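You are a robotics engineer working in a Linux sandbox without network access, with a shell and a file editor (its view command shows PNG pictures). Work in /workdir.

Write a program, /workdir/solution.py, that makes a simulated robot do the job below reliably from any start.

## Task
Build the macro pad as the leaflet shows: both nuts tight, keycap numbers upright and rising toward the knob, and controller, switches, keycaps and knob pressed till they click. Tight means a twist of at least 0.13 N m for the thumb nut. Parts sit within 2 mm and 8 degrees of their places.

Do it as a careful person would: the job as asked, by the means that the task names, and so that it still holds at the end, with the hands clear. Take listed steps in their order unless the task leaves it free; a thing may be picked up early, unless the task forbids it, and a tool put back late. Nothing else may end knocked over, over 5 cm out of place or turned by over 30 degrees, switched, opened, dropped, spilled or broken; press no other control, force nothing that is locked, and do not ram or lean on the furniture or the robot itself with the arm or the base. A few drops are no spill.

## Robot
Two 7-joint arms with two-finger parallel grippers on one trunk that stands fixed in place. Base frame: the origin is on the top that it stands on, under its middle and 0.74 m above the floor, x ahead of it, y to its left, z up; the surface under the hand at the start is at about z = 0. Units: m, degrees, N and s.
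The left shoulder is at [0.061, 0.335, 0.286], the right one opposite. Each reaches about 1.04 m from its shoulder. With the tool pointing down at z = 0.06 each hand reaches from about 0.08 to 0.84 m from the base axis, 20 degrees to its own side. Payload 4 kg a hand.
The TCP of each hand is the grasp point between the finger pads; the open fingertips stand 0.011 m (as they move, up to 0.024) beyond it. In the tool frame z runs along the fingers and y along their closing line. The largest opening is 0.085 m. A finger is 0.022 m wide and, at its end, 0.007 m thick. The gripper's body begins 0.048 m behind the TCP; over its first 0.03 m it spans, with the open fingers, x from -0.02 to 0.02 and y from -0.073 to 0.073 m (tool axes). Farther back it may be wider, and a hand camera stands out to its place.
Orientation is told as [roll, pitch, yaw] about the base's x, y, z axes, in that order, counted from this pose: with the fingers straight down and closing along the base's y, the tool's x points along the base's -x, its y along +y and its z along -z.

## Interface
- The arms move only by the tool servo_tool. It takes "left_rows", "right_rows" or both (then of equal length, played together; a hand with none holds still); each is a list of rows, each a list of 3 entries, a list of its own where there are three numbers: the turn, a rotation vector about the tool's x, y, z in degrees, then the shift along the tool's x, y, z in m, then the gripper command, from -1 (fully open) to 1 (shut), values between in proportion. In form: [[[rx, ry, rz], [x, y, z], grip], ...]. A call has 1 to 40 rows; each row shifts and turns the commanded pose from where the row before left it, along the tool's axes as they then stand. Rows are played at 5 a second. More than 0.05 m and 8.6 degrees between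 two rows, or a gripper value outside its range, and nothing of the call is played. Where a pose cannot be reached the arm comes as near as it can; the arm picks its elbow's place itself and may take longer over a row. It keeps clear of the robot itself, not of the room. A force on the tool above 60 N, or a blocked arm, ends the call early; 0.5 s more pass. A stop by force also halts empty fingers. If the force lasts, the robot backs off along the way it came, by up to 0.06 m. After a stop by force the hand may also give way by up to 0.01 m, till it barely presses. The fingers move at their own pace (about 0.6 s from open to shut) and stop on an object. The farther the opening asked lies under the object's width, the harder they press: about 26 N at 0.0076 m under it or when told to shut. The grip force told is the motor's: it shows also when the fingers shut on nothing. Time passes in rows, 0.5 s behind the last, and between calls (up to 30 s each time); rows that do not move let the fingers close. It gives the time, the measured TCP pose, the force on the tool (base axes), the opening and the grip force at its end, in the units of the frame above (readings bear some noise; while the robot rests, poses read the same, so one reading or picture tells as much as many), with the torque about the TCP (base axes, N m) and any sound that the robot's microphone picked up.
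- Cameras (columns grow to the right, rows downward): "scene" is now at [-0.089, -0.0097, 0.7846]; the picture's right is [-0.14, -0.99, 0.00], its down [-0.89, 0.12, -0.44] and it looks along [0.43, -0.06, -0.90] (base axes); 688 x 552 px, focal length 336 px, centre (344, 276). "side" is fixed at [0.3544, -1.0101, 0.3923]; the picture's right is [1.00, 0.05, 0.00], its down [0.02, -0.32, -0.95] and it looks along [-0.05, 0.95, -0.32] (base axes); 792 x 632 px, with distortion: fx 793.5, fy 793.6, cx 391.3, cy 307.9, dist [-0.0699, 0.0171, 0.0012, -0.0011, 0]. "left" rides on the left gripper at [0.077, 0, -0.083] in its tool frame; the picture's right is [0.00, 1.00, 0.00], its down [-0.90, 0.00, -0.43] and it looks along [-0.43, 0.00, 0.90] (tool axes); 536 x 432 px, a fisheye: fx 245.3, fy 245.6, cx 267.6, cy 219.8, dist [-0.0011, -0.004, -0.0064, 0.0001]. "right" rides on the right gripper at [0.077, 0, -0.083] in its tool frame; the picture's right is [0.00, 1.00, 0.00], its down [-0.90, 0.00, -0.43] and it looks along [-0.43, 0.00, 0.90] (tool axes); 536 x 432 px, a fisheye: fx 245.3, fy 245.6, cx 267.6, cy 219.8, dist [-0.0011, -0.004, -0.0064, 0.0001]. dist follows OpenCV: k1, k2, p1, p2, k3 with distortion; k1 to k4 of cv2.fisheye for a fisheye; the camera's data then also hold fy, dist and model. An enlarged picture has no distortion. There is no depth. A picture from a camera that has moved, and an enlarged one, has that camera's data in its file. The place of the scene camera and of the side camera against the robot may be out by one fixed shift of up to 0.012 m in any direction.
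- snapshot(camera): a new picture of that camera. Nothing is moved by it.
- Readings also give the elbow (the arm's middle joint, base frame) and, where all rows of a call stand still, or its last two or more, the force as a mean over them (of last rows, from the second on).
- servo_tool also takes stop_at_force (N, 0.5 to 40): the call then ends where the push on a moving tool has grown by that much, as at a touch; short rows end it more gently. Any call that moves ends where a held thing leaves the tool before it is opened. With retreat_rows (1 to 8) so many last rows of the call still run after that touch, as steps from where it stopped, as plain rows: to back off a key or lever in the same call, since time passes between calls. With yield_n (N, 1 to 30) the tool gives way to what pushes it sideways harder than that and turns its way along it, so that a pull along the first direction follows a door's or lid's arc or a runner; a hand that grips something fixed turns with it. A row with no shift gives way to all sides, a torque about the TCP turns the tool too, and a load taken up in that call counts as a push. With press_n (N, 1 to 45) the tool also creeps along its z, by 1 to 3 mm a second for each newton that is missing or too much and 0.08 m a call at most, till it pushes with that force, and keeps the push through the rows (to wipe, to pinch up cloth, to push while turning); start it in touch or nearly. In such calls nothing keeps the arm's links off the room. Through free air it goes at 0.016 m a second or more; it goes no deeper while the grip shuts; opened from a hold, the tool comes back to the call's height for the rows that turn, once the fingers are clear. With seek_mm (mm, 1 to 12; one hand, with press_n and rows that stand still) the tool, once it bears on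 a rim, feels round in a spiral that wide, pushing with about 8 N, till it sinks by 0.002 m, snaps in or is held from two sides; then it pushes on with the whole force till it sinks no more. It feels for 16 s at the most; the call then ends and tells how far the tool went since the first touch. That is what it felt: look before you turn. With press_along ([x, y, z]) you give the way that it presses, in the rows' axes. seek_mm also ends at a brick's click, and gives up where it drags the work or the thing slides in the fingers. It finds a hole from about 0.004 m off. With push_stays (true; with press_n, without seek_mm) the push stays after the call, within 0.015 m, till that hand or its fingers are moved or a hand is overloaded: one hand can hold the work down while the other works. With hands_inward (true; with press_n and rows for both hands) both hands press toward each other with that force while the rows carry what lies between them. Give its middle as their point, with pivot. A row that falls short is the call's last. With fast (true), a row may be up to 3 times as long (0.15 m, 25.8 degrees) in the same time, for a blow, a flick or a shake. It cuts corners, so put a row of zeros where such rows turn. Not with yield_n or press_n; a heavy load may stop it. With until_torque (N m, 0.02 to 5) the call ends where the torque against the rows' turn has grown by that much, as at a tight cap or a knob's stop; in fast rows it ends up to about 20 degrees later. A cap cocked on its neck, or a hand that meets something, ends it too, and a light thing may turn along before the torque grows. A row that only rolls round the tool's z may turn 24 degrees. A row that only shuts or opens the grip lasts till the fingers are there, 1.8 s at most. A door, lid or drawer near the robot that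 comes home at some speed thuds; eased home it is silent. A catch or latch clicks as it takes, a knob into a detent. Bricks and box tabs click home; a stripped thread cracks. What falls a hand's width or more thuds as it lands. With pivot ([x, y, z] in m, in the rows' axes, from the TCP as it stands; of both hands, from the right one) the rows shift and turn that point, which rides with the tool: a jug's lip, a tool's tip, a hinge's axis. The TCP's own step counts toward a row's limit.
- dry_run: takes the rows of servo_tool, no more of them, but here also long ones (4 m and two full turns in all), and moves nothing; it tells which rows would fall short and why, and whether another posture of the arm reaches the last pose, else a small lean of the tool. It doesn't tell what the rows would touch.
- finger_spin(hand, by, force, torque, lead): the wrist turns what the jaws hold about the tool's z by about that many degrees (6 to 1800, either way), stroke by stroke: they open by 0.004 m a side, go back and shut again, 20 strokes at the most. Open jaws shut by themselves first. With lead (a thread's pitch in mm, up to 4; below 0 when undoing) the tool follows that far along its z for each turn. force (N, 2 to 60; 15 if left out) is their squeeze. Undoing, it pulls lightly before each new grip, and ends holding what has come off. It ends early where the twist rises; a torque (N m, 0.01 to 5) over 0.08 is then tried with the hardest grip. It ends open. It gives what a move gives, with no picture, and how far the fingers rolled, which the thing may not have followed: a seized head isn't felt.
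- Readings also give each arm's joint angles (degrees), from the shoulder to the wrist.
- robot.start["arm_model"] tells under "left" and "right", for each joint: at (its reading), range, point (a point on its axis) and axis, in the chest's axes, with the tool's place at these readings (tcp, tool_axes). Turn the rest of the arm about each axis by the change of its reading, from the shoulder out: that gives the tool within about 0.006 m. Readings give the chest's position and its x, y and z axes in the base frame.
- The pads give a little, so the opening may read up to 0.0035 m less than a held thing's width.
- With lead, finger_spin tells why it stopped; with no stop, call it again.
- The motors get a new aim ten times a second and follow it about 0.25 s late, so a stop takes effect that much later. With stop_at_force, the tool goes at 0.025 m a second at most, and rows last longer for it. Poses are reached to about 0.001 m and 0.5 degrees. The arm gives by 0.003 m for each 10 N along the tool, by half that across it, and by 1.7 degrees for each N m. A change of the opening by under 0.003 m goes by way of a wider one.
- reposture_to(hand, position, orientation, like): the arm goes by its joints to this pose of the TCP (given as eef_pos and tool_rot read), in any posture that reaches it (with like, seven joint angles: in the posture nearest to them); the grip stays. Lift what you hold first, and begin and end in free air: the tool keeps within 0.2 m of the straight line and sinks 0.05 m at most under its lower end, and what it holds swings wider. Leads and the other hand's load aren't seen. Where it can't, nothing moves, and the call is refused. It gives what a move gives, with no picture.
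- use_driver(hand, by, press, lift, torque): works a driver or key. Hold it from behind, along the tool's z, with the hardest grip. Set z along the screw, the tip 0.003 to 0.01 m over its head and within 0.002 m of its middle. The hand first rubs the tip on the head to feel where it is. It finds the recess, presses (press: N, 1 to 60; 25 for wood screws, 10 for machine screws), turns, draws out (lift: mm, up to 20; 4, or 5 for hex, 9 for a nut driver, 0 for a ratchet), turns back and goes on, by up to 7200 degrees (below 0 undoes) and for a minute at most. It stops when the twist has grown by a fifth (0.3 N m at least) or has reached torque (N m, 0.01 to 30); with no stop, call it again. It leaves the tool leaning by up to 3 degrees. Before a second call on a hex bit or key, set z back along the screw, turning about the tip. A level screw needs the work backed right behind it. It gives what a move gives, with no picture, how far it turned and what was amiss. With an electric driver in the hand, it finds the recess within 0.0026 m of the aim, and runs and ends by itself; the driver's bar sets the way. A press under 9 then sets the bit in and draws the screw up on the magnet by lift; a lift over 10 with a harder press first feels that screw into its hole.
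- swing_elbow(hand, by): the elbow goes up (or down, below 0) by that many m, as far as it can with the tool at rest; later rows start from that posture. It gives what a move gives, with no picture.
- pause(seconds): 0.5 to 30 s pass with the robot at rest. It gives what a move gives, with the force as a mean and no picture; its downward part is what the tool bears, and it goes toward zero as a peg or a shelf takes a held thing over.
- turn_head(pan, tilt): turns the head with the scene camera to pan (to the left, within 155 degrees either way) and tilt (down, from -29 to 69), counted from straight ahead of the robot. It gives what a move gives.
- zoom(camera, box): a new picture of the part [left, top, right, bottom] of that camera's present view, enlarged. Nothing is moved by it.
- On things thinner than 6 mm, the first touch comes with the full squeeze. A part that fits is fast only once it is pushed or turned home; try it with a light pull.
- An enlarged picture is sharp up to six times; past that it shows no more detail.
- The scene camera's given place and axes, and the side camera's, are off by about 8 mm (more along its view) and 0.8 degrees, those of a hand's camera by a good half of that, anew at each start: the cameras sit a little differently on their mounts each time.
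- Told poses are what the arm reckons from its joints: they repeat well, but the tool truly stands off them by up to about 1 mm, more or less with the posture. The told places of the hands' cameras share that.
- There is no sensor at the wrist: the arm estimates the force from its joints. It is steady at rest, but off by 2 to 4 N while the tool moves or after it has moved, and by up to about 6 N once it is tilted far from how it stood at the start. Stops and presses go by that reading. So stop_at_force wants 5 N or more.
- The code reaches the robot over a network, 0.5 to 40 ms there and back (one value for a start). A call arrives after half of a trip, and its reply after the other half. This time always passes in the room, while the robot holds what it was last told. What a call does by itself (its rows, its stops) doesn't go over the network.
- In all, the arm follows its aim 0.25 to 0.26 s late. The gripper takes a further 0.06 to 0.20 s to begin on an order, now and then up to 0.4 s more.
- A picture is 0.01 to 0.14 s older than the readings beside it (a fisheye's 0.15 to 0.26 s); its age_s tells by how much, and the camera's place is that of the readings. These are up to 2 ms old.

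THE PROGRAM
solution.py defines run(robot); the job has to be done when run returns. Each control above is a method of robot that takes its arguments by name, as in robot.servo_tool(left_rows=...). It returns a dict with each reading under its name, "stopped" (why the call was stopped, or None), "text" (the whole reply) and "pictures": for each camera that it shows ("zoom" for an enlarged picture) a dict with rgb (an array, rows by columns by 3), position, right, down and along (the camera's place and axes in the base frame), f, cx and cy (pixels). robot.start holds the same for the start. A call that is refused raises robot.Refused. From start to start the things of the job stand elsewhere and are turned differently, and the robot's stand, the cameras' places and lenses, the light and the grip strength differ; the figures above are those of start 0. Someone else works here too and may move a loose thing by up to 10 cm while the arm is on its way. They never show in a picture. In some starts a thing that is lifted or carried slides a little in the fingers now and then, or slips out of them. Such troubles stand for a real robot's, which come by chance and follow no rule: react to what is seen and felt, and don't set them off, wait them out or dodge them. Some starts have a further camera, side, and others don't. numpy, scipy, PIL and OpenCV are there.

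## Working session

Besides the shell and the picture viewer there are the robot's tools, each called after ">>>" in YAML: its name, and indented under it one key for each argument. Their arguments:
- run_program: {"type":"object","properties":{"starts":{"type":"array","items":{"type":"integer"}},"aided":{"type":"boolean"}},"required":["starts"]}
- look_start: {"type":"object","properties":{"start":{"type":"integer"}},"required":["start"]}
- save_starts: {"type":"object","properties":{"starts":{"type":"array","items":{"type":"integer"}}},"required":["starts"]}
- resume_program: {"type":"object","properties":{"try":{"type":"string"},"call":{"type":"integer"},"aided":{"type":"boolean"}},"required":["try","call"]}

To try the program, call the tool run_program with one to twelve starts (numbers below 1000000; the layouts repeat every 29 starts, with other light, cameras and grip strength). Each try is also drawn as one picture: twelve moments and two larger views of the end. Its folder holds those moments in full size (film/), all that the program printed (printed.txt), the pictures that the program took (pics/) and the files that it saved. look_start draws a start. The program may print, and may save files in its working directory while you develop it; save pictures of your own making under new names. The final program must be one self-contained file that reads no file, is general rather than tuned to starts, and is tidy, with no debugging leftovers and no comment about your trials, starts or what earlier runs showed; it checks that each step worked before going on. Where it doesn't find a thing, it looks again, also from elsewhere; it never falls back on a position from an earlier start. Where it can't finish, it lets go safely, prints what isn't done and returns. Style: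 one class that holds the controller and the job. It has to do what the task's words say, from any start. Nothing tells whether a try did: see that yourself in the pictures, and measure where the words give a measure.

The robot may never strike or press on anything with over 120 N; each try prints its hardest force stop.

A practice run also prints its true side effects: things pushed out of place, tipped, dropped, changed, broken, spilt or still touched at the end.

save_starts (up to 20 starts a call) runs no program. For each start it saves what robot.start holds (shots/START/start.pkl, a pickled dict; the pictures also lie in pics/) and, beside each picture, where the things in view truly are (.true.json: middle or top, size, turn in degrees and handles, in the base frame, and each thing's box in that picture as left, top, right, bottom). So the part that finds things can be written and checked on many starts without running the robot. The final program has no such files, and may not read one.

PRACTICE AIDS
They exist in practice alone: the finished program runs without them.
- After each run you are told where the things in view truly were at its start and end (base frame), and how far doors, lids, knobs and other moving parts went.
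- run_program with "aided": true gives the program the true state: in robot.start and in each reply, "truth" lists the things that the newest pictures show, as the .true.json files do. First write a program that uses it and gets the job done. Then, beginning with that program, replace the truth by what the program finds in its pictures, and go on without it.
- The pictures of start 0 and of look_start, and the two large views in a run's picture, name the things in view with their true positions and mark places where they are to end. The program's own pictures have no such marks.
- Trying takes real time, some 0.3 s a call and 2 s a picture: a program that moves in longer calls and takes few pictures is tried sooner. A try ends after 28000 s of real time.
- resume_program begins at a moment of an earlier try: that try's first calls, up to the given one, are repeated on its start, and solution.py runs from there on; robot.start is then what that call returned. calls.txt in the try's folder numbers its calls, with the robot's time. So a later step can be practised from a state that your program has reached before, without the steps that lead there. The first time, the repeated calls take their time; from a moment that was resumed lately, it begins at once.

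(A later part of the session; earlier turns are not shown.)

```bash
cd /workdir; cat src/p4_arm.py src/p6a_robot.py
```

```text
# ---------------------------------------------------------------- the arms

HANDS = ("left", "right")
SIDE = {"left": 1, "right": -1}
UPPER_ARM, FOREARM, WRIST_TO_TCP = 0.4208, 0.3143, 0.3095
JOINT_SIGNS = {"left": np.array([-1, 1, 1, 1, 1, 1, 1]), "right": np.array([1, 1, -1, 1, -1, 1, -1])}
JOINT_LOW = np.array([-170, -120, -170, 14, -170, -112, -168])
JOINT_HIGH = np.array([170, 120, 170, 141, 170, 112, 168])
POINTING_DOWN = turn("y", 180)
FULL_OPENING = 0.085
PARKED = np.array([0, -5, 0, 50, 0, 105, 90.0])
CAMERA = frame(np.array([[0, -0.9026, -0.4304], [1, 0, 0], [0, -0.4304, 0.9026]]), [0.077, 0, -0.083])
TRAVEL_HEIGHT = 0.09
ARM_GIVE = 0.3 * MM  # along the tool, for each N
SEARCH_PLACES = [(0.15, 0.48), (0.15, 0.18), (0.4, 0.45), (0.4, 0.15), (0.0, 0.5), (0.0, 0.16), (0.6, 0.42),
                 (0.15, -0.48), (0.15, -0.18), (0.4, -0.45), (0.4, -0.15), (0.0, -0.5), (0.0, -0.16), (0.6, -0.42)]


def other_hand(hand):
    return HANDS[hand == "left"]


def shoulder(hand):
    return np.array([0.06, 0.33 * SIDE[hand], 0.2858])


def skeleton(hand, joints):
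    """Elbow, wrist and tool pose at these joint angles."""
    q = joints * JOINT_SIGNS[hand]
    elbow = shift(*shoulder(hand)) @ turn("z", q[0]) @ turn("y", q[1]) @ shift(z=UPPER_ARM)
    wrist = elbow @ turn("z", q[2]) @ turn("y", q[3]) @ shift(z=FOREARM)
    tool = wrist @ turn("z", q[4]) @ turn("y", q[5]) @ turn("z", q[6] + 180) @ shift(z=WRIST_TO_TCP)
    return elbow[:3, 3], wrist[:3, 3], tool


def ball_angles(axes, share):
    """Turns about z, y and z that give the axes: the way with the smaller turns, the last weighed by `share`."""
    first = np.degrees(np.arctan2(axes[1, 2], axes[0, 2]))
    second = np.degrees(np.arccos(np.clip(axes[2, 2], -1, 1)))
    third = np.degrees(np.arctan2(axes[2, 1], -axes[2, 0]))
    if (1 - share) * abs(first) + share * abs(third) > 90:
        return first - np.copysign(180, first), -second, third - np.copysign(180, third)
    return first, second, third


def posture(hand, tool, swivel):
    """Joint angles for the tool pose, with the elbow swung inward by `swivel` degrees; None if out of range."""
    span = tool[:3, 3] - WRIST_TO_TCP * tool[:3, 2] - shoulder(hand)
    length = np.linalg.norm(span)
    bend = (length ** 2 - UPPER_ARM ** 2 - FOREARM ** 2) / (2 * UPPER_ARM * FOREARM)
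    if abs(bend) >= 1:
        return None
    bend = np.degrees(np.arccos(bend))
    lift = np.degrees(np.arccos((length ** 2 + UPPER_ARM ** 2 - FOREARM ** 2) / (2 * length * UPPER_ARM)))
    upper = (turn("z", np.degrees(np.arctan2(span[1], span[0]))) @ turn("y", np.degrees(np.arccos(span[2] / length)))
             @ turn("z", swivel * SIDE[hand]) @ turn("y", -lift))
    rest = inverse(upper @ turn("y", bend)) @ tool @ turn("z", 180)
    joints = np.r_[ball_angles(upper, 0.5), bend, ball_angles(rest, 0.0)] * JOINT_SIGNS[hand]
    return joints if (joints > JOINT_LOW).all() and (joints < JOINT_HIGH).all() else None


def follow(hand, joints, step):
    """The joint angles after a small step of the tool, which the arm shares out with the least motion."""
    tool = skeleton(hand, joints)[2]
    slopes = np.array([difference(skeleton(hand, joints + change)[2], tool) for change in 0.1 * np.eye(7)]).T / 0.1
    return joints + np.linalg.pinv(slopes) @ step


def robot_solids():
    """The mast with its foot and bracket, and the arms' fixed columns."""
    return [solid(None, ring(49, sides=12), 0, 45), solid(None, ring(40, sides=12), 45, 300),
            block(0, 0.067, -0.015, 0.015, 0.115, 0.089),
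            solid(None, ring(25, (-20, 0), 8), 110, 850, ring(70, (-150, 0), 8))] + [
        solid(None, ring(48, shoulder(hand)[:2] / MM, 12), 0, 340) for hand in HANDS]


def hand_balls(opening):
    """Balls (x, y, z, radius) in the tool's frame that fill the hand; the first four are the fingertips."""
    tip, balls = finger_reach(opening), []
    for side in (-1, 1):
        balls[:0] = [(x, side * (opening / 2 + 0.005), tip - 0.008, 0.008) for x in (-0.005, 0.005)]
        balls += [(0, side * (opening / 2 + 0.014), -0.022, 0.016), (0, side * (0.043 + 0.1 * opening), -0.052, 0.021),
                  (0.045, side * 0.025, -0.17, 0.024)]
    return np.array(balls + [(0, 0, -0.06, 0.025), (0, 0, -0.105, 0.038), (0, 0, -0.145, 0.044), (0, 0, -0.195, 0.044),
                             (0, 0, -0.25, 0.044), (0.083, 0, -0.098, 0.018), (0.055, 0, -0.115, 0.012)])


def arm_balls(hand, joints):
    """Balls in the base frame that fill the arm from the shoulder to the wrist; the first three are by its column."""
    elbow, wrist, _ = skeleton(hand, joints)
    upper, lower = np.linspace(shoulder(hand), elbow, 6), np.linspace(elbow, wrist, 5)[1:]
    return np.vstack([np.c_[upper, np.full(6, 0.062)], np.c_[lower, np.full(4, 0.058)]])


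def parked_balls(hand):
    """Balls in the base frame that fill the parked arm with its hand."""
    balls = hand_balls(FULL_OPENING)
    return np.vstack([arm_balls(hand, PARKED), np.c_[apply(skeleton(hand, PARKED)[2], balls[:, :3]), balls[:, 3]]])


PARKED_BALLS = {hand: parked_balls(hand) for hand in HANDS}
PAD_BULK = edge_model([block(-0.126, 0.126, -0.022, 0.022, 0.036)], 1000)


def upright_tool(place, yaw, lean=0.0):
    """The tool pointing down at a place, its camera toward `yaw`; a lean above zero lifts the camera."""
    return shift(*place) @ turn("z", yaw + 180) @ POINTING_DOWN @ turn("y", lean)


def square_holds(part, pose):
    """Where the pads may lie flat on the part: the closing line's heading, the width, and points of the faces."""
    for pair, along in itertools.product(part.sides, np.arange(-60, 61, 15) * MM if part.long else [0]):
        face = pose @ shift(pair.x) @ turn("z", pair.across) @ shift(y=along)
        slope, length = abs(face[2, 0]), min(pair.half_length, 0.011)
        if slope <= part.slope and abs(along) <= pair.half_length:
            band = apply(face, [(0, y, z) for y in np.linspace(-length, length, 7) for z in np.linspace(*part.band, 5)])
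            sink = slope * pair.width / 2 * part.long
            yield Record(heading=heading(face), width=pair.width, centre=band.mean(0), band=band - UP * sink, sink=sink,
                         cost=7.5 * abs(along) + 6 * slope * part.long + 0.5 * (pair.x > 0))


def skewed_holds(part, pose):
    """Holds on a small part from every side, for where its faces cannot be got at."""
    corners, middle = apply(pose, part.model.corners), apply(pose, part.middle)
    for by in range(0, 180, 20):
        line = turn("z", by)[:3, 0]
        span = (corners - middle) @ line
        band = middle + np.array(list(itertools.product((-4, 0, 4), repeat=3))) * MM
        yield Record(heading=by, width=np.ptp(span), centre=middle + line * (span.min() + span.max()) / 2,
                     band=band, sink=0, cost=40 * np.ptp(span) - 0.6)


def grasps(part, pose, holds, for_seat):
    """Ways to grip the part where it lies, each with the tool's pose, its lean and how much of the faces it covers."""
    floor = 0.0 if part.long else max(apply(pose, part.model.corners)[:, 2].min(), 0.0)
    across, deep = np.meshgrid([0] if part.long else np.arange(-8, 8.1, 2), np.arange(-12, 16.1, 0.4), indexing="ij")
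    offsets = np.stack([across, np.zeros_like(across), deep], -1) * MM
    for hold, facing in itertools.product(holds, (-90, 90)):
        tip, yaw = finger_reach(hold.width), hold.heading + facing
        level = upright_tool(hold.centre, yaw)
        own = np.degrees(np.arctan2(-pose[:3, 2] @ level[:3, 0], -pose[:3, 2] @ level[:3, 2]))
        slants = [0] if part.long else (0, 10, -10, 20, -20, 31, -31, 42, -42)
        leans = own + np.array(slants) if for_seat else [own * part.long, 15, -15, 30, -25, -33, 45, 55]
        for lean in (lean for lean in leans if -36 <= lean <= 58):
            start = upright_tool(hold.centre, yaw, lean) @ shift(z=-tip)
            corners = apply(start, offsets[..., None, :] + [(-0.011, 0, tip), (0.011, 0, tip)])
            free = (corners[..., 2].min(-1) > floor + 0.7 * MM) & (deep < 6.1 + 4 * part.long + hold.sink / MM)
            if for_seat or part.long:
                free &= apply(inverse(pose), corners)[..., 2].min(-1) > part.lowest - hold.sink
            inside = apply(inverse(start), hold.band) - offsets[..., None, :]
            bite = np.minimum(0.011 - np.abs(inside[..., 0]), tip - inside[..., 2])
            covers = np.clip(bite / (3 * MM), 0, 1).mean(-1) * free
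            for i, j in enumerate(np.argmax(covers + 0.001 * free * deep, axis=1)):
                if covers[i, j] > part.firm:
                    yield Record(tool=start @ shift(*offsets[i, j]), width=hold.width, lean=lean, slant=lean - own,
                                 kind=(round(yaw), round(lean)),  #dev
                                 cover=covers[i, j], offset=abs(across[i, j]), cost=hold.cost,
                                 waist=apply(inverse(pose), hold.centre))


def putting_leans(load):
    """The tool's leans for laying a held part down, each after how badly it would then land; the best first."""
    part, leans = load.part, np.arange(-36, 59, 2)
    ups = np.c_[np.sin(np.radians(leans)), 0 * leans, -np.cos(np.radians(leans))]
    tilts = np.degrees(np.arccos(np.clip(ups @ load.pose[:3, 2], -1, 1)))
    falls = (apply(load.pose, part.model.corners) @ ups.T).min(0) - (fingertips(load.width) @ ups.T).min(0)
    off = np.abs(tilts - np.clip(tilts, *part.calm)) + 0.1 * np.abs(tilts - part.calm[0])
    return sorted(zip(off + 0.02 * np.abs(leans) + 2.5 * np.maximum(falls, 0) / MM, leans))


def turns_left(pose, seat):
    """By how many degrees a nut can surely still be turned, but at least a short stroke."""
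    return max((pose[2, 3] - seat[2, 3] - 0.4 * MM) / PITCH * 360, 57)


def crowding(part, pose, tool, opening, view):
    """The share of the fingers' room that the view shows taken up by something other than the part."""
    tip = finger_reach(opening)
    points = apply(tool, [(x, side * (opening / 2 + y * MM), tip - z * MM) for side in (-1, 1)
                          for x in np.linspace(-0.012, 0.012, 7) for y, z in ((0, 0), (4, 0), (8, 0), (15, 8))])
    back = inverse(pose)
    points = points[~hidden(part.model, apply(back, points + 2 * (points - view.pose[:3, 3]) * 0.2),
                            apply(back, view.pose[:3, 3]))]
    if not len(points):
        return 0.0
    pixels = project(view, points)[None]
    tints, sharp = sample(view.tint, pixels)[0], sample(view.sharpness, pixels)[0] > 0.06
    coloured = (unlike(tints, "wood") > 0.55) & (unlike(tints, "brown") > 0.5)
    wooden = (sharp | (unlike(tints, "wood") > 0.55)) * (0.4 if apply(tool, (0, 0, tip))[2] > 0.007 else 1.0)
    return float(np.maximum(coloured, wooden).sum() / 56)


class MacroPadBuilder:
    """Controls the robot and does the job."""

    def __init__(self, robot):
        self.robot, self.reading, self.kit = robot, robot.start, make_kit()
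        self.aim = {hand: self.tool(hand) for hand in HANDS}
        self.opening = dict.fromkeys(HANDS, FULL_OPENING)
        self.lenses = {hand: robot.start["pictures"][hand] for hand in HANDS}
        self.mount = {hand: np.eye(4) for hand in HANDS}
        self.held = dict.fromkeys(HANDS)
        self.trail, self.bumps = {hand: [] for hand in HANDS}, {hand: [] for hand in HANDS}
        self.at_rest, self.clicked = True, False
        self.furniture = [block(-1, 2, 0.4, 2, 2), block(0.68, 2, -2, 2, 2), block(0.45, 2, -2, 2, 0.2)]
        self.scene_error = np.eye(4)
        self.room = self.pad = self.assembly = self.lost_at = None
        self.fitted, self.surveys, self.visited, self.failed_grasps, self.pops = [], [], [], [], []
        self.update_room()

    # ------------------------------------------------------------ readings and plain moves

    def call(self, control, **arguments):
        reply = getattr(self.robot, control)(**arguments)
        reply = dev.drop(self, control, arguments, reply)  #dev
        dev.called(self, control, arguments, reply)  #dev
        if "left_eef_pos" in reply:
            self.reading = reply
        for hand in HANDS:
            if self.held[hand] and ("left the tool" in (reply["stopped"] or "") or self.width(hand) < MM):
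                self.held[hand], self.lost_at = None, self.tool(hand)[:3, 3]
        sounds = "".join(line for line in reply["text"].splitlines() if line.startswith("heard:"))
        self.clicked = (self.clicked or "snap" in sounds or "click" in sounds) and "pop" not in sounds
        if "pop" in sounds:
            self.pops.append(min((self.tool(hand)[:3, 3] for hand in HANDS), key=lambda place: place[2]))
        return reply

    def tool(self, hand):
        axes = Rotation.from_euler("xyz", self.reading[f"{hand}_tool_rot"], degrees=True).as_matrix()
        return frame(axes, self.reading[f"{hand}_eef_pos"]) @ POINTING_DOWN

    def joints(self, hand):
        return np.array(self.reading[f"{hand}_joint angles"])

    def width(self, hand):
        return self.reading[f"{hand}_width"]

    def glide(self, hand, goal, speed=0.12, **options):
        """Moves the tool along a straight line; tells why it stopped early, if it did."""
        start, grip = self.aim[hand], 1 - 2 * self.opening[hand] / FULL_OPENING
        step = difference(goal, start)
        count = int(np.clip(np.ceil(max(np.linalg.norm(step[:3]) * 5 / speed, angle(goal, start) / 7)), 1, 40))
        rows = []
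        for i in range(count):
            back = moved(start, step * i / count)[:3, :3].T / count
            rows.append([np.degrees(back @ step[3:]).tolist(), (back @ step[:3]).tolist(), float(grip)])
        stopped = self.call("servo_tool", **{f"{hand}_rows": rows}, **options)["stopped"]
        self.aim[hand], self.at_rest = self.tool(hand) if stopped else goal, False
        return stopped

    def nudge(self, hand, goal):
        """Moves the tool until its readings, which friction keeps a little off the aim, agree with the goal."""
        self.glide(hand, goal, 0.05)
        for _ in range(3):
            error = difference(goal, self.tool(hand))
            if np.linalg.norm(error[:2]) < 0.45 * MM and abs(error[2]) < MM and np.linalg.norm(error[3:]) < 0.007:
                break
            self.glide(hand, moved(goal, 0.7 * error))
            self.aim[hand] = goal

    def roll(self, hand, degrees, advance=0.0):
        """Turns the tool about its own axis, clockwise as it looks, and moves it that far along the axis."""
        count, grip = int(abs(degrees) / 17) + 1, 1 - 2 * self.opening[hand] / FULL_OPENING
        rows = [[[0, 0, float(degrees / count)], [0, 0, float(advance / count)], float(grip)]] * count
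        stopped = self.call("servo_tool", **{f"{hand}_rows": rows})["stopped"]
        self.aim[hand] = self.tool(hand) if stopped else self.aim[hand] @ turn("z", degrees) @ shift(z=advance)
        self.at_rest = False
        return stopped

    def set_opening(self, hand, opening):
        self.opening[hand] = min(opening, FULL_OPENING)
        self.glide(hand, self.aim[hand])

    def swing(self, hand, joints, goal=None):
        """Moves the arm by its joints to a posture, by halves where the robot refuses; tells whether it got there."""
        goal, start = skeleton(hand, joints)[2] if goal is None else goal, self.joints(hand)
        turned = Rotation.from_matrix((goal @ POINTING_DOWN)[:3, :3]).as_euler("xyz", degrees=True)
        try:
            stopped = self.call("reposture_to", hand=hand, position=goal[:3, 3].tolist(), orientation=turned.tolist(),
                                like=joints.tolist())["stopped"]
        except self.robot.Refused:
            dev.note("refused", np.round(start), np.round(joints))  #dev
            return (np.abs(joints - start).max() > 16 and self.swing(hand, (start + joints) / 2)
                    and self.swing(hand, joints, goal))
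        self.aim[hand], self.at_rest = self.tool(hand) if stopped else goal, False
        self.trail[hand].append(start)
        if stopped and "left the tool" not in stopped:
            self.bumps[hand].append(self.joints(hand))
        return not stopped

    # ------------------------------------------------------------ keeping clear of things

    def update_room(self):
        self.room = edge_model(robot_solids() + placed(self.furniture, self.scene_error), 1000)

    def clearance(self, hand, joints, tool, opening, load=None):
        """The least gap between the arm, with what it holds, and the room, the other arm or where it met something."""
        balls = hand_balls(opening)
        behind = balls[:, 2] < -0.04
        balls[:, :3] = apply(tool, balls[:, :3])
        body = balls[behind]
        least = np.min(body[:, 2] - body[:, 3]) - 0.012
        for bump in self.bumps[hand]:
            least = min(least, distance(tool, skeleton(hand, bump)[2]) - 0.05)
        if self.pad is not None:
            least = min(least, np.min(gaps(PAD_BULK, apply(inverse(self.pad), body[:, :3])) - body[:, 3]))
        balls = np.vstack([balls, arm_balls(hand, joints)[3:]])
        if load is not None:
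            corners = apply(tool @ load.pose, load.part.model.corners[:8])
            balls = np.vstack([balls, np.c_[corners, np.zeros(8)]])
        other = PARKED_BALLS[other_hand(hand)]
        apart = np.linalg.norm(balls[:, None, :3] - other[:, :3], axis=2) - other[:, 3]
        return min(least, np.min(np.minimum(gaps(self.room, balls[:, :3]), apart.min(1)) - balls[:, 3]))

    def unseen(self, tool, point):
        """Whether the robot's body or the room stands between the hand's camera and a point."""
        return gaps(self.room, np.linspace(apply(tool, CAMERA[:3, 3]), point, 12)[:9]).min() < 0.014

    def column(self, hand, bottom, opening, rise, load=None):
        """A way down to a tool pose: from travelling height along the tool, and the last `rise` straight down."""
        near = raised(bottom, rise)
        top = near @ shift(z=max(TRAVEL_HEIGHT - near[2, 3], 0) / near[2, 2])
        best, blind = None, 2.0 * (rise > 0 and self.unseen(near, apply(bottom, (0, 0, 0.02))))
        for swivel in (0, 15, -15, 30, -30, 50):
            poses = (bottom, near, top) if rise else (top,)
            ways = [posture(hand, pose, swivel) for pose in poses]
            if any(way is None for way in ways) or np.ptp(ways, axis=0).max() > 40:
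                continue
            gap = min(self.clearance(hand, way, pose, opening, load) for way, pose in zip(ways, poses))
            strain = np.max(np.maximum(JOINT_LOW + 10 - ways, ways - (JOINT_HIGH - 10)), initial=0) / 10
            strain = 0.4 * strain + 0.02 * max(22 - abs(ways[0][5]), 0)
            cost = blind + strain + 0.006 * abs(swivel) + 40 * max(0.02 - gap, 0)
            if gap > 0.002 and (best is None or cost < best.cost):
                best = Record(hand=hand, bottom=bottom, near=near, top=top, joints=ways[-1], cost=cost, gap=gap)
            if best is not None and best.cost < blind + 0.1:
                break
        return best

    def room_for(self, hand, joints):
        """The arm's clearance in a posture, and the height of its fingertips or of what they hold."""
        tool, load = skeleton(hand, joints)[2], self.held[hand]
        ends = [(0, 0, 0.024)] if load is None else apply(load.pose, load.part.model.corners[:8])
        return np.array([self.clearance(hand, joints, tool, self.width(hand), load), apply(tool, ends)[:, 2].min()])

    def path_is_clear(self, hand, start, end, growth):
        """Whether the straight way between two postures is roomy; near its ends it may be as tight as these."""
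        steps, gain = int(np.abs(end - start).max() / 5) + 3, growth * np.abs(end - start)[:4].max()
        first, last = self.room_for(hand, start) - 0.003, self.room_for(hand, end) - 0.003
        for share in sorted(np.linspace(0, 1, steps)[1:-1], key=lambda share: abs(share - 0.5)):
            needed = np.min([(0.015, 0.053), first + gain * share, last + gain * (1 - share)], 0)
            if (self.room_for(hand, start + (end - start) * share) < needed).any():
                return False
        return True

    def free_postures(self, hand, start, end, attempt):
        """Postures well clear of everything: some near the way between two others, some with the arm drawn in.

        What the hand holds is carried low, unless no way was found like that.
        """
        chance = np.random.default_rng(attempt)
        for i in range(120):
            via = start + (end - start) * np.clip(chance.uniform(-0.2, 1.2), 0, 1)
            via += chance.normal(0, [15, 12, 6, 15, 8, 12, 30]) * (0.3 + i / 100) + [0, -8, 0, 0, 0, 4, 0]
            if i % 2:
                via[1:5] = chance.uniform(-10, 45), via[2] * chance.uniform(), chance.uniform(55, 125), via[4] / 2
                via[5] = chance.normal(175, 12) - via[1] - via[3]
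            for _ in range(3 if self.holds(hand) and not attempt else 0):
                drop = np.clip(self.room_for(hand, via)[1] - 0.066, -0.06, 0.06)
                via = follow(hand, via, np.r_[-drop * UP, 0, 0, 0])
            via = np.clip(via, JOINT_LOW, JOINT_HIGH)
            if (self.room_for(hand, via) > (0.022, 0.06)).all():
                yield via

    def route(self, hand, end, attempt):
        """The postures at which to stop on a short way to another; None if no way is found."""
        start, growth = self.joints(hand), 0.00015 * (2 - attempt)
        if self.path_is_clear(hand, start, end, growth):
            return []
        postures = np.array([start, end, *self.free_postures(hand, start, end, attempt), *self.trail[hand][-12:]])
        steps = np.abs(postures[:, None] - postures)
        lengths, clear = steps.max(2) + 0.2 * steps.sum(2) + 25, set()
        lengths += 1500 * self.holds(hand) * np.array([max(skeleton(hand, via)[2][2, 3] - 0.11, 0) for via in postures])
        lengths[0, 1] = np.inf
        for _ in range(500):
            before, path = dijkstra(lengths, indices=0, return_predecessors=True)[1], [1]
            if before[1] < 0:
                break
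            while path[0]:
                path.insert(0, before[path[0]])
            for leg in zip(path, path[1:]):
                if leg not in clear and not self.path_is_clear(hand, *postures[list(leg)], growth):
                    lengths[leg] = np.inf
                    break
                clear.add(leg)
            else:
                return postures[path[1:-1]]
        return None

    def travel(self, hand, goal, joints):
        """Takes the arm through free air to a posture, by a detour where the direct way is not clear."""
        if np.abs(joints - self.joints(hand)).max() < 8 and distance(goal, self.aim[hand]) < 0.06:
            return self.glide(hand, goal) is None
        for attempt in range(3):
            route = self.route(hand, joints, attempt)
            dev.note("via", *np.round(route)) if route is not None and len(route) else None  #dev
            if route is not None and all(self.swing(hand, via) for via in route) and self.swing(hand, joints, goal):
                return True
        dev.note("no path", np.round(self.joints(hand)), np.round(joints))  #dev
        return False

    def is_parked(self, hand):
        return np.abs(self.joints(hand) - PARKED)[:6].max() < 12

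    def park(self, hand):
        for _ in range(3):
            if self.is_parked(hand) or self.travel(hand, skeleton(hand, PARKED)[2], PARKED):
                return
            self.glide(hand, self.aim[hand] @ shift(z=-0.05))
        raise RuntimeError(f"the {hand} arm finds no way to its parking place")

    def enter(self, column):
        """Goes to the top of a column, with the other arm out of the way."""
        self.park(other_hand(column.hand))
        return self.travel(column.hand, column.top, column.joints)

    def leave(self, hand, rise=0.025):
        """Goes straight up, and on along the tool to travelling height."""
        near = raised(self.aim[hand], rise)
        top = near @ shift(z=max(TRAVEL_HEIGHT - near[2, 3], 0) / near[2, 2])
        if tilt(near) < 175:
            self.glide(hand, near, 0.08)
        self.glide(hand, top)

    def effort(self, column):
        """What it costs to get to a column and work there."""
        return column.cost + 0.002 * np.abs(column.joints - self.joints(column.hand)).max()
```

```bash
cd /workdir; cat src/p6b_look.py src/p6c_carry.py
```

```text
    # ------------------------------------------------------------ looking

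    def look(self, hand, point, zoom):
        """An enlarged picture from the hand's camera, centred on a point."""
        if not self.at_rest:
            self.call("pause", seconds=0.5)
            self.at_rest = True
        tool, lens = self.tool(hand), self.lenses[hand]
        x, y, z = apply(inverse(tool @ CAMERA @ self.mount[hand]), point)
        size = np.array(lens["rgb"].shape[1::-1])
        half = size / 2 / zoom
        middle = (lens["cx"], lens["cy"]) + lens["f"] * np.arctan2(np.hypot(x, y), z) * unit(np.array([x, y]))
        middle = np.clip(middle, half, size - half)
        box = np.round(np.r_[middle - half, middle + half]).astype(int).tolist()
        picture = self.call("zoom", camera=hand, box=box)["pictures"]["zoom"]
        view = make_view(picture, camera_pose(picture) @ self.mount[hand])
        view.covers = [(fingers_shape(self.width(hand)), tool)]
        return view

    def calibrate(self, hand):
        """Finds where the hand's camera truly sits, from how it sees the finger pads."""
        self.set_opening(hand, 0.028)
        for _ in range(3):
            self.mount[hand] = np.eye(4)
            view = self.look(hand, apply(self.tool(hand), [0, 0, 0.004]), 3.2)
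            view.covers, view.pose = [], inverse(self.tool(hand)) @ view.pose
            pads = pads_shape(self.width(hand))
            offsets = itertools.product(np.arange(-9, 9.1, 1), np.arange(-9, 9.1, 1), (-8, 0, 8))
            starts = [shift(*CAMERA[:3, :3] @ offset * MM) for offset in offsets]
            starts.sort(key=lambda start: -match(pads, start, [view], 5, 120))
            poses = [fit(pads, start, [view], (4, 4, 4, 0.4, 0.4, 0.4), (6, 4, 2, 1.3)) for start in starts[:25]]
            pose = max(poses, key=lambda pose: match(pads, pose, [view]))
            dev.show(f"pads_{hand}", view, [(pads, pose)], match(pads, pose, [view]), difference(pose, np.eye(4))[:3] / MM)  #dev
            if match(pads, pose, [view]) > 0.6:
                self.mount[hand] = inverse(view.pose) @ inverse(pose) @ view.pose
                return
            self.glide(hand, self.aim[hand] @ turn("z", -20))
        raise RuntimeError(f"the {hand} camera does not make out the fingers")

    def survey(self):
        """Looks over the table with the head's camera; the first time, it also measures the room."""
        for hand in HANDS:
            self.park(hand)
        self.call("turn_head", pan=0, tilt=66)
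        self.call("pause", seconds=0.5)
        whole = add_tints(make_view(self.call("snapshot", camera="scene")["pictures"]["scene"]))
        if not self.surveys:
            self.furniture = measure_room(whole)
            self.update_room()
        self.surveys = [whole]
        for x, y in itertools.product((0.14, 0.46), (-0.42, 0, 0.42)):
            corners = project(whole, [(x + a * 0.18, y + b * 0.24, 0) for a in (-1, 1) for b in (-1, 1)])
            box = np.clip(np.r_[corners.min(0), corners.max(0)], 0, np.tile(whole.size, 2)).round().astype(int)
            picture = self.call("zoom", camera="scene", box=box.tolist())["pictures"]["zoom"]
            self.surveys.append(add_tints(make_view(picture)))
        for view in self.surveys:
            view.pose = self.scene_error @ view.pose

    def credit(self, part, place, view):
        """From 1 down to 0, how far to believe a sighting: not where the robot, the room or the pad may be the cause."""
        ray = np.linspace(place, view.pose[:3, 3], 60)
        if place[0] < -0.08 or any(gaps(model, apply(inverse(pose), ray)).min() < 0.005 for model, pose in view.covers):
            return 0.0
        credit = np.interp(gaps(self.room, ray[:40]).min(), (-0.02, -0.015, 0.004), (0, 0.6, 1))
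        if self.pad is not None and not part.long and gaps(PAD_BULK, apply(inverse(self.pad), ray[:3])).min() < 0.008:
            credit *= 0.5
        return credit

    def sightings(self, part, views, least):
        """Spots in the views where the part may lie, the likeliest first."""
        known = [apply(self.pad @ seat, other.middle) for other, seat in self.fitted if not (other.long or part.long)]
        known += [place for name, place in self.visited if name == part.name]
        found, result = [(spot, view) for view in views for spot in spots(part, view) if spot.score > least], []
        for spot, view in found:
            spot.score *= self.credit(part, spot.place, view)
        for spot, _ in sorted(found, key=lambda pair: -pair[0].score):
            apart = 0.03 if part.long else 0.013
            if spot.score > 0 and all(np.linalg.norm((spot.place - place)[:2]) > apart for place in known):
                known.append(spot.place)
                result.append(spot)
        return result

    def hover(self, place, height, hands):
        """Brings a camera over a place, at about that height, and tells whose it is."""
        options = []
        for hand, yaw, lean, off in itertools.product(hands, range(0, 360, 30), (0, 20, -20), (10, 35)):
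            tool = upright_tool((0, 0, 0), yaw, lean)
            sight = apply(tool @ turn("y", -off), UP)
            tool = shift(*(place - sight * height - apply(tool, CAMERA[:3, 3]))) @ tool
            column = self.column(hand, tool, self.width(hand), 0, self.held[hand])
            if column is not None:
                cost = self.effort(column) + 0.01 * (abs(lean) + abs(off - lean - 10)) + 1.5 * hands.index(hand)
                options.append((cost + 3 * self.unseen(tool, place), column))
        for _, column in sorted(options, key=lambda option: option[0])[:3]:
            if self.enter(column):
                return column.hand
        return None

    def hands_for(self, *places):
        """Both hands, first the one that reaches the places more easily."""
        def trouble(hand):
            spans = [np.linalg.norm((place - shoulder(hand))[:2]) for place in places]
            return sum(max(0.27 - span, 0) + 2 * max(span - 0.68, 0) + 0.02 * span for span in spans) \
                + 0.01 * self.is_parked(hand)
        return sorted(HANDS, key=trouble)

    def inspect(self, part, place, hands):
        """Looks for the part at a place, and round it; gives its pose and the wide view, or None."""
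        hand = self.hover(place, 0.33 if part.long else 0.2, hands)
        if hand is None:
            return None
        wide = add_tints(self.look(hand, place, 2))
        options = self.sightings(part, [wide], 0.29)
        options.sort(key=lambda spot: 4 * np.linalg.norm(spot.place - place) - spot.score)
        for spot in options[:3]:
            if np.linalg.norm(spot.place - place) > 0.14:
                continue
            close = wide if part.long else self.look(hand, spot.place, 6)
            found = recognise(part, spot, wide, close)
            dev.show(part.name, close, [(part.model, found.pose)], found.edges, found.colours, spot.score, dev.pp(found.pose))  #dev
            rivals = [colour_fit(cap, found.pose, found.patch, 1).share for cap in self.kit.caps if part.legend]
            dev.note("rivals", rivals) if rivals else None  #dev
            if found.edges > part.clear and found.colours >= max([0.25, *rivals]):
                found.view, found.hand, found.read = wide, hand, False
                if part.legend and tilt(found.pose) < 45:
                    found.pose, lead = read_legend(found.pose, close)
                    dev.note("legend", lead, dev.pp(found.pose))  #dev
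                    found.read = lead > 0.1
                return found
            self.visited.append((part.name, spot.place))
        return None

    def find(self, part, near=None, seat=None):
        """Finds the part: near where it last was, where the pictures show its colour, then from place to place."""
        def try_at(place):
            found = self.inspect(part, place, self.hands_for(place, place if seat is None else seat[:3, 3]))
            self.visited += [] if found else [(part.name, place)]
            return found

        def try_sightings(views, least, most):
            for _ in range(most):
                options = self.sightings(part, views, least)
                if not options:
                    return None
                found = try_at(options[0].place)
                if found:
                    return found
            return None

        outdated = len(self.visited)
        found = near is not None and try_at(np.r_[near[:2], 0.01])
        found = found or try_sightings(self.surveys[:1] if part.long else self.surveys[1:], 0.35, 3)
        if not found:
            self.survey()
            self.visited = self.visited[outdated:] if near is None else []
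            found = try_sightings(self.surveys[:1] if part.long else self.surveys[1:], 0.35, 3)
        for x, y in () if found else SEARCH_PLACES:
            place = np.array([x, y, 0.01])
            hand = self.hover(place, 0.34, self.hands_for(place))
            found = hand and try_sightings([add_tints(self.look(hand, place, 2))], 0.28, 2)
            if found:
                break
        if not found:
            raise RuntimeError(f"the {part.name} is nowhere to be seen")
        return found

    # ------------------------------------------------------------ planning

    def known_column(self, memo, hand, bottom, opening, rise, load=None):
        """As `column`, but tool poses that differ by only a few mm share one answer."""
        key = (hand, load is None, *np.round(bottom[:3, :3].ravel() * 30), *np.round(bottom[:3, 3] / 0.012))
        if key not in memo:
            memo[key] = self.column(hand, bottom, opening, rise, load)
        return memo[key]

    def seating(self, hand, load, seat, memo=None, after=None):
        """The best way to bring a held part to its seat: the column, the part's turn, and where to let go."""
        part, best, fingers = load.part, None, fingertips(load.width + 4 * MM)
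        heights = np.arange(max(part.slack[0], 0), part.slack[1] + 0.1 * MM, 0.5 * MM)
        for by in [0] if part.legend else np.arange(0, 360, part.likeness):
            tool = seat @ turn("z", by) @ inverse(load.pose)
            if tilt(tool) < (176 if part is self.kit.nut else 130):
                continue
            arguments = hand, self.pad @ tool, load.width, part.entry + 0.009, load
            column = self.column(*arguments) if memo is None else self.known_column(memo, *arguments)
            if column is None:
                continue
            cost = column.cost + 0.002 * np.abs(column.joints - (self.joints(hand) if after is None else after)).max()
            if best is not None and cost >= best.cost:
                continue
            for height in heights:
                gap = gaps(self.assembly, apply(raised(tool, height), fingers)).min() / MM
                if gap > 0.7:
                    break
            beside = gaps(self.assembly, apply(raised(tool, height + 1.5 * MM), fingers)).min() / MM
            cost += 0.3 * max(1.5 - beside, 0) + 2 * max(0.5 - gap, 0)
            if gap > (0 if memo is not None else -1.5) and (best is None or cost < best.cost):
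                best = Record(column=column, target=seat @ turn("z", by), height=height, cost=cost)
        return best

    def plan_grasp(self, part, found, holds, seat):
        """The best grip on a part; with a seat, one from which it can be set in without being put down."""
        options = list(grasps(part, found.pose, holds(part, found.pose), seat is not None))
        if part is self.kit.nut and seat is not None:
            options = [grasp for grasp in options if abs(grasp.slant) < 1 and grasp.offset < 1]
        firmest = max([0.4] + [grasp.cover for grasp in options])
        for grasp in options:
            grasp.opening = grasp.width + (0.014 if grasp.width > 0.04 else 0.009)
            grasp.load = Record(part=part, pose=inverse(grasp.tool) @ found.pose, width=grasp.width, waist=grasp.waist,
                                clear=found.edges)
            grasp.cost += 2 * (1 - grasp.cover / firmest) + 0.03 * grasp.offset
            grasp.cost += 0.005 * abs(grasp.lean) + 0.02 * max(-grasp.lean, 0)
            grasp.cost += 4 * crowding(part, found.pose, grasp.tool, grasp.opening, found.view)
            if seat is None:
                grasp.cost += 0.06 * putting_leans(grasp.load)[0][0]
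            else:
                grasp.cost += 0.02 * abs(grasp.slant) + 0.02 * max(-grasp.slant, 0)
            for tool in self.failed_grasps:
                if distance(grasp.tool, tool) < 0.03 and abs(grasp.tool[:3, 1] @ tool[:3, 1]) > 0.95:
                    grasp.cost += 0.8 + (angle(grasp.tool, tool) < 12)
        memo, best = {}, None
        for grasp in sorted(options, key=lambda grasp: grasp.cost):
            if best is not None and grasp.cost + 0.1 > best.cost:
                break
            gap = gaps(self.assembly, apply(inverse(self.pad) @ grasp.tool, fingertips(grasp.opening))).min()
            blocked = np.interp(gap / MM, (-3, 0, 0.5), (8, 3, 0))
            for hand in HANDS:
                column = self.known_column(memo, hand, grasp.tool, grasp.opening, 0.025)
                if column is None:
                    continue
                cost = grasp.cost + blocked + self.effort(column) + 0.4 * (hand != found.hand)
                if best is not None and cost >= best.cost:
                    continue
                way = Record(cost=0) if seat is None else self.seating(hand, grasp.load, seat, memo, column.joints)
                if way is not None and (best is None or cost + way.cost < best.cost):
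                    exact = self.column(hand, grasp.tool, grasp.opening, 0.025)
                    best = Record(grasp=grasp, column=exact, seat=seat, cost=cost + way.cost) if exact else best
        return best

    def plan_pick(self, part, found, seat):
        """How to take a part: straight to its seat if that goes well, else so as to lay it down more handily first."""
        ways = [(0, part, square_holds, seat)] if found.read or not part.legend else []
        if part is self.kit.board:
            ways += [(3, self.kit.board_end, square_holds, None), (4, part, square_holds, None)]
        else:
            ways += [(3, part, square_holds, None)] + [(4.5, part, skewed_holds, None)] * (not part.long)
        best = None
        for handicap, handled, holds, goal in ways:
            plan = (best is None or best.cost > handicap) and self.plan_grasp(handled, found, holds, goal)
            if plan and (best is None or plan.cost + handicap < best.cost):
                best, plan.cost = plan, plan.cost + handicap
        return best

    # ------------------------------------------------------------ picking up and putting down

    def holds(self, hand):
        return self.held[hand] is not None

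    def look_at_held(self, hand):
        load = self.held[hand]
        pose, part = self.tool(hand) @ load.pose, load.part
        if part.long:
            return [self.look(hand, apply(self.tool(hand), (x, 0, 0.02)), 3) for x in (0.085, 0)]
        return [self.look(hand, apply(pose, part.middle), 6)]

    def measure_held(self, hand, views=None):
        """Measures the held part anew, for it may have slid or swung between the pads; tells whether it could."""
        if not self.holds(hand):
            return False
        load, views = self.held[hand], views or self.look_at_held(hand)
        part, tool = load.part, self.tool(hand)
        leeway = (5, 1, 4, 4, 6, 1) if part.long else (3, 0.6, 3, 5, 10, 2)
        pivot = shift(*apply(load.pose, load.waist))
        rocked = [turn("x", by) @ inverse(pivot) @ load.pose for by in {0, part.taper, -part.taper}]
        near = np.multiply(leeway, (0.4, 1, 0.2, 0.5, 0.4, 1))
        if self.fitted and tool[2, 3] < 0.07:
            for view in views:
                view.covers = [view.covers[0], (self.assembly, self.pad)]
        best = max((fit(part.model, tool @ pivot @ pose, views, near, (12, 8, 5, 3, 2, 1.3), tool[:3, :3])
                    for pose in rocked), key=lambda pose: support(part.model, pose, views))
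        if match(part.model, best, views) < max(0.55, 0.85 * load.clear):
            slides, swings = (range(-24, 25, 4), range(-33, 34, 3)) if part.long else (range(-8, 9, 2), range(-48, 49, 12))
            starts = [tool @ shift(x * MM, 0, z * MM) @ pivot @ turn("y", by) @ pose
                      for x, by, z, pose in itertools.product(slides, swings, (-3, 0, 3, 6), rocked)]
            other = search(part.model, starts, views, leeway, 4, tool[:3, :3])
            if support(part.model, other, views) > 1.15 * max(support(part.model, best, views), 5):
                best = other
        clear = match(part.model, best, views)
        change = difference(inverse(tool) @ best, load.pose)  #dev
        dev.show("held", views[0], [(part.model, best)], clear, change[:3] / MM, np.degrees(change[3:]), self.width(hand))  #dev
        if clear > 0.85 * part.clear:
            load.pose, load.clear = inverse(tool) @ best, clear
        return clear > 0.85 * part.clear

    def look_again(self, hand, part, found):
        """The part's pose as seen from just above it; None if it is no longer there."""
        view = self.look(hand, apply(found.pose, part.middle), 2.2 if part.long else 6)
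        if part.long:
            pose = fit(part.model, found.pose, [view], (3, 3, 3, 2, 2, 2))
        else:
            starts = [shift(*np.multiply(step, 2 * MM)) @ found.pose
                      for step in itertools.product(range(-2, 3), range(-2, 3), range(-1, 2))]
            pose = search(part.model, starts, [view], (2, 2, 1, 1, 1, 3), 4)
        dev.show("close", view, [(part.model, pose)], match(part.model, pose, [view]), dev.pp(pose))  #dev
        return pose if match(part.model, pose, [view]) > 0.85 * part.clear else None

    def pick_up(self, found, plan):
        """Takes a second, close look at the part, grips it and lifts it; tells whether it is in the hand."""
        grasp, column, load = plan.grasp, plan.column, plan.grasp.load
        hand, part = column.hand, load.part
        dev.note("grasp", hand, "seat" if plan.seat is not None else "move", grasp.kind, round(grasp.offset), grasp.cover, grasp.cost, plan.cost, column.gap, np.round(column.joints))  #dev
        if not self.enter(column):
            self.failed_grasps.append(grasp.tool)
            return False
        self.opening[hand] = grasp.opening
        self.glide(hand, column.near, 0.08)
        pose = self.look_again(hand, part, found)
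        if pose is None:
            self.failed_grasps.append(grasp.tool)
            self.leave(hand, 0)
            return False
        centre = apply(inverse(found.pose), apply(grasp.tool, [0, 0, finger_reach(grasp.width)]))
        turned = np.degrees(difference(pose, found.pose)[5])
        goal = shift(*apply(pose, centre)) @ turn("z", turned) @ shift(*-apply(found.pose, centre)) @ grasp.tool
        self.nudge(hand, raised(goal, 0.012))
        stopped = self.glide(hand, goal, 0.012, stop_at_force=6)
        short = self.tool(hand)[2, 3] - goal[2, 3]
        dev.note("down", stopped, difference(self.tool(hand), goal)[:3] / MM, self.reading[f"{hand}_wrist_force"])  #dev
        if not stopped or short < max(part.band[1] - part.lowest - 2.5 * MM, 2 * MM):
            self.set_opening(hand, 0)
            dev.note("shut", self.width(hand), self.reading[f"{hand}_grasp_force"], self.reading[f"{hand}_wrist_force"])  #dev
            if self.width(hand) > (0.55 * grasp.width if part.long else 4 * MM):
                load.pose = inverse(self.tool(hand)) @ pose
                load.pose[1, 3] -= apply(load.pose, load.waist)[1]
                self.held[hand] = load
                self.glide(hand, raised(self.aim[hand], 0.012), 0.04)
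            else:
                self.set_opening(hand, grasp.opening)
        if not self.holds(hand):
            self.failed_grasps.append(grasp.tool)
        self.leave(hand, 0.013 if self.holds(hand) else 0.025)
        self.measure_held(hand)
        return self.holds(hand)

    def let_go(self, hand):
        if self.holds(hand):
            self.held[hand] = None
            self.set_opening(hand, self.width(hand) + 6 * MM)

    def free_room(self):
        """A function that tells how far places on the table are from anything there; below zero where they are in it."""
        plan = ground_plan(self.surveys[0], 0, 4 * MM)
        smooth = sample(self.surveys[0].sharpness, project(self.surveys[0], plan.places)) < 0.08
        bare = np.uint8((unlike(plan.tint, "wood") < 0.5) & smooth & plan.shown)
        bare[gaps(PAD_BULK, apply(inverse(self.pad), plan.places.reshape(-1, 3))).reshape(bare.shape) < 0.01] = 0
        room = (cv2.distanceTransform(bare, cv2.DIST_L2, 3) - cv2.distanceTransform(1 - bare, cv2.DIST_L2, 3)) * 4 * MM
        return lambda places: sample(room, (places - plan.places[0, 0])[None, :, 1::-1] / (4 * MM))[0]

    def resting_places(self, hand):
        """Columns by which the held part may be laid on a free stretch of the table, as upright as can be.

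        The board, when held by an end, is rather laid across the base, where its edges can be gripped.
        """
        load, room = self.held[hand], self.free_room()
        part = load.part

        def room_under(tool):
            return room(apply(tool @ load.pose, part.model.points[::7]))

        def handiest(tools):
            columns = [self.column(hand, tool, load.width + 0.01, 0.025 + 0.01 * part.long, load) for tool in tools]
            return sorted(filter(None, columns),
                          key=lambda column: self.effort(column) + 8 * np.mean(room_under(column.bottom) < 0.006))[:1]

        if part is self.kit.board_end:
            yield from handiest(self.pad @ seat @ turn("z", by) @ inverse(load.pose)
                                for seat in part.seats for by in (90, -90))
        places = np.array(list(itertools.product(np.arange(0.1, 0.65, 0.02), np.arange(-0.6, 0.6, 0.02), [0])))
        places = places[room(places) > 0.025]
        places = places[np.argsort(np.linalg.norm(places - (0.33, 0, 0), axis=1) - 3 * np.minimum(room(places), 0.06))]
        ends = np.vstack([apply(load.pose, part.model.corners), fingertips(load.width)])
        for (_, lean), place in itertools.product(putting_leans(load)[:30:3], places[:150]):
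            tools = [upright_tool(place, yaw, lean) for yaw in range(0, 360, 30)]
            tools = [raised(tool, 0.3 * MM - apply(tool, ends)[:, 2].min()) for tool in tools]
            yield from handiest(tool for tool in tools if room_under(tool).min() > 0.012)

    def put_down(self, hand):
        """Lays the held part down; tells where it then is."""
        load = self.held[hand]
        for column in itertools.islice(self.resting_places(hand), 6):
            arrived = self.enter(column)
            if not self.holds(hand):
                return self.lost_at
            if arrived:
                self.glide(hand, column.near, 0.08)
                self.glide(hand, raised(column.bottom, -1 * MM), 0.015, stop_at_force=6)
                self.let_go(hand)
                self.leave(hand)
                return apply(column.bottom @ load.pose, load.part.middle)
        raise RuntimeError(f"there is no free place to put the {load.part.name} down")

    def touching(self, point, rise, aside=0.0):
        """Tool poses with the tips of the shut fingers that far above a point, each with a cost."""
        tools = []
        for by, lean in itertools.product(range(0, 360, 30), (0, 15, -15, 30, 45)):
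            tool = upright_tool((0, 0, 0), heading(self.pad) + by, lean)
            tool = shift(*(point - apply(tool, (-7.4 * MM * np.sign(lean), aside, finger_reach(0))))) @ tool
            gap = gaps(self.assembly, apply(inverse(self.pad) @ tool, fingertips(0))).min()
            tools.append((raised(tool, rise), 0.02 * abs(lean) + 0.3 * max(2 - gap / MM, 0)))
        return tools

    def drag(self, part, found):
        """Draws a part that is hard to grip toward free table, with the fingertips on it; tells where it then is."""
        room, points = self.free_room(), apply(found.pose, part.model.points[::3])
        step = max((0.04 * turn("z", by)[:3, 0] for by in range(0, 360, 15)),
                   key=lambda step: sum(np.minimum(room(points + share * step), 0.025).mean() for share in (0.4, 1)))
        top = apply(found.pose, part.top if part.long else part.middle)
        top[2] = top[2] if part.long else points[:, 2].max()
        column = self.reach_for(found.hand, self.touching(top, 0.008), 0)
        hand = column.hand
        self.glide(hand, raised(column.bottom, -0.014), 0.012, stop_at_force=6)
        dev.note("drag", step, self.tool(hand)[2, 3] - column.bottom[2, 3], self.reading[f"{hand}_wrist_force"])  #dev
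        self.glide(hand, shift(*step) @ self.aim[hand], 0.025, press_n=7, press_along=(-self.aim[hand][2, :3]).tolist())
        dev.note("dragged", self.tool(hand)[:3, 3] - column.bottom[:3, 3], self.reading[f"{hand}_wrist_force"])  #dev
        self.aim[hand], self.failed_grasps = self.tool(hand), []
        self.leave(hand)
        return top + step
```

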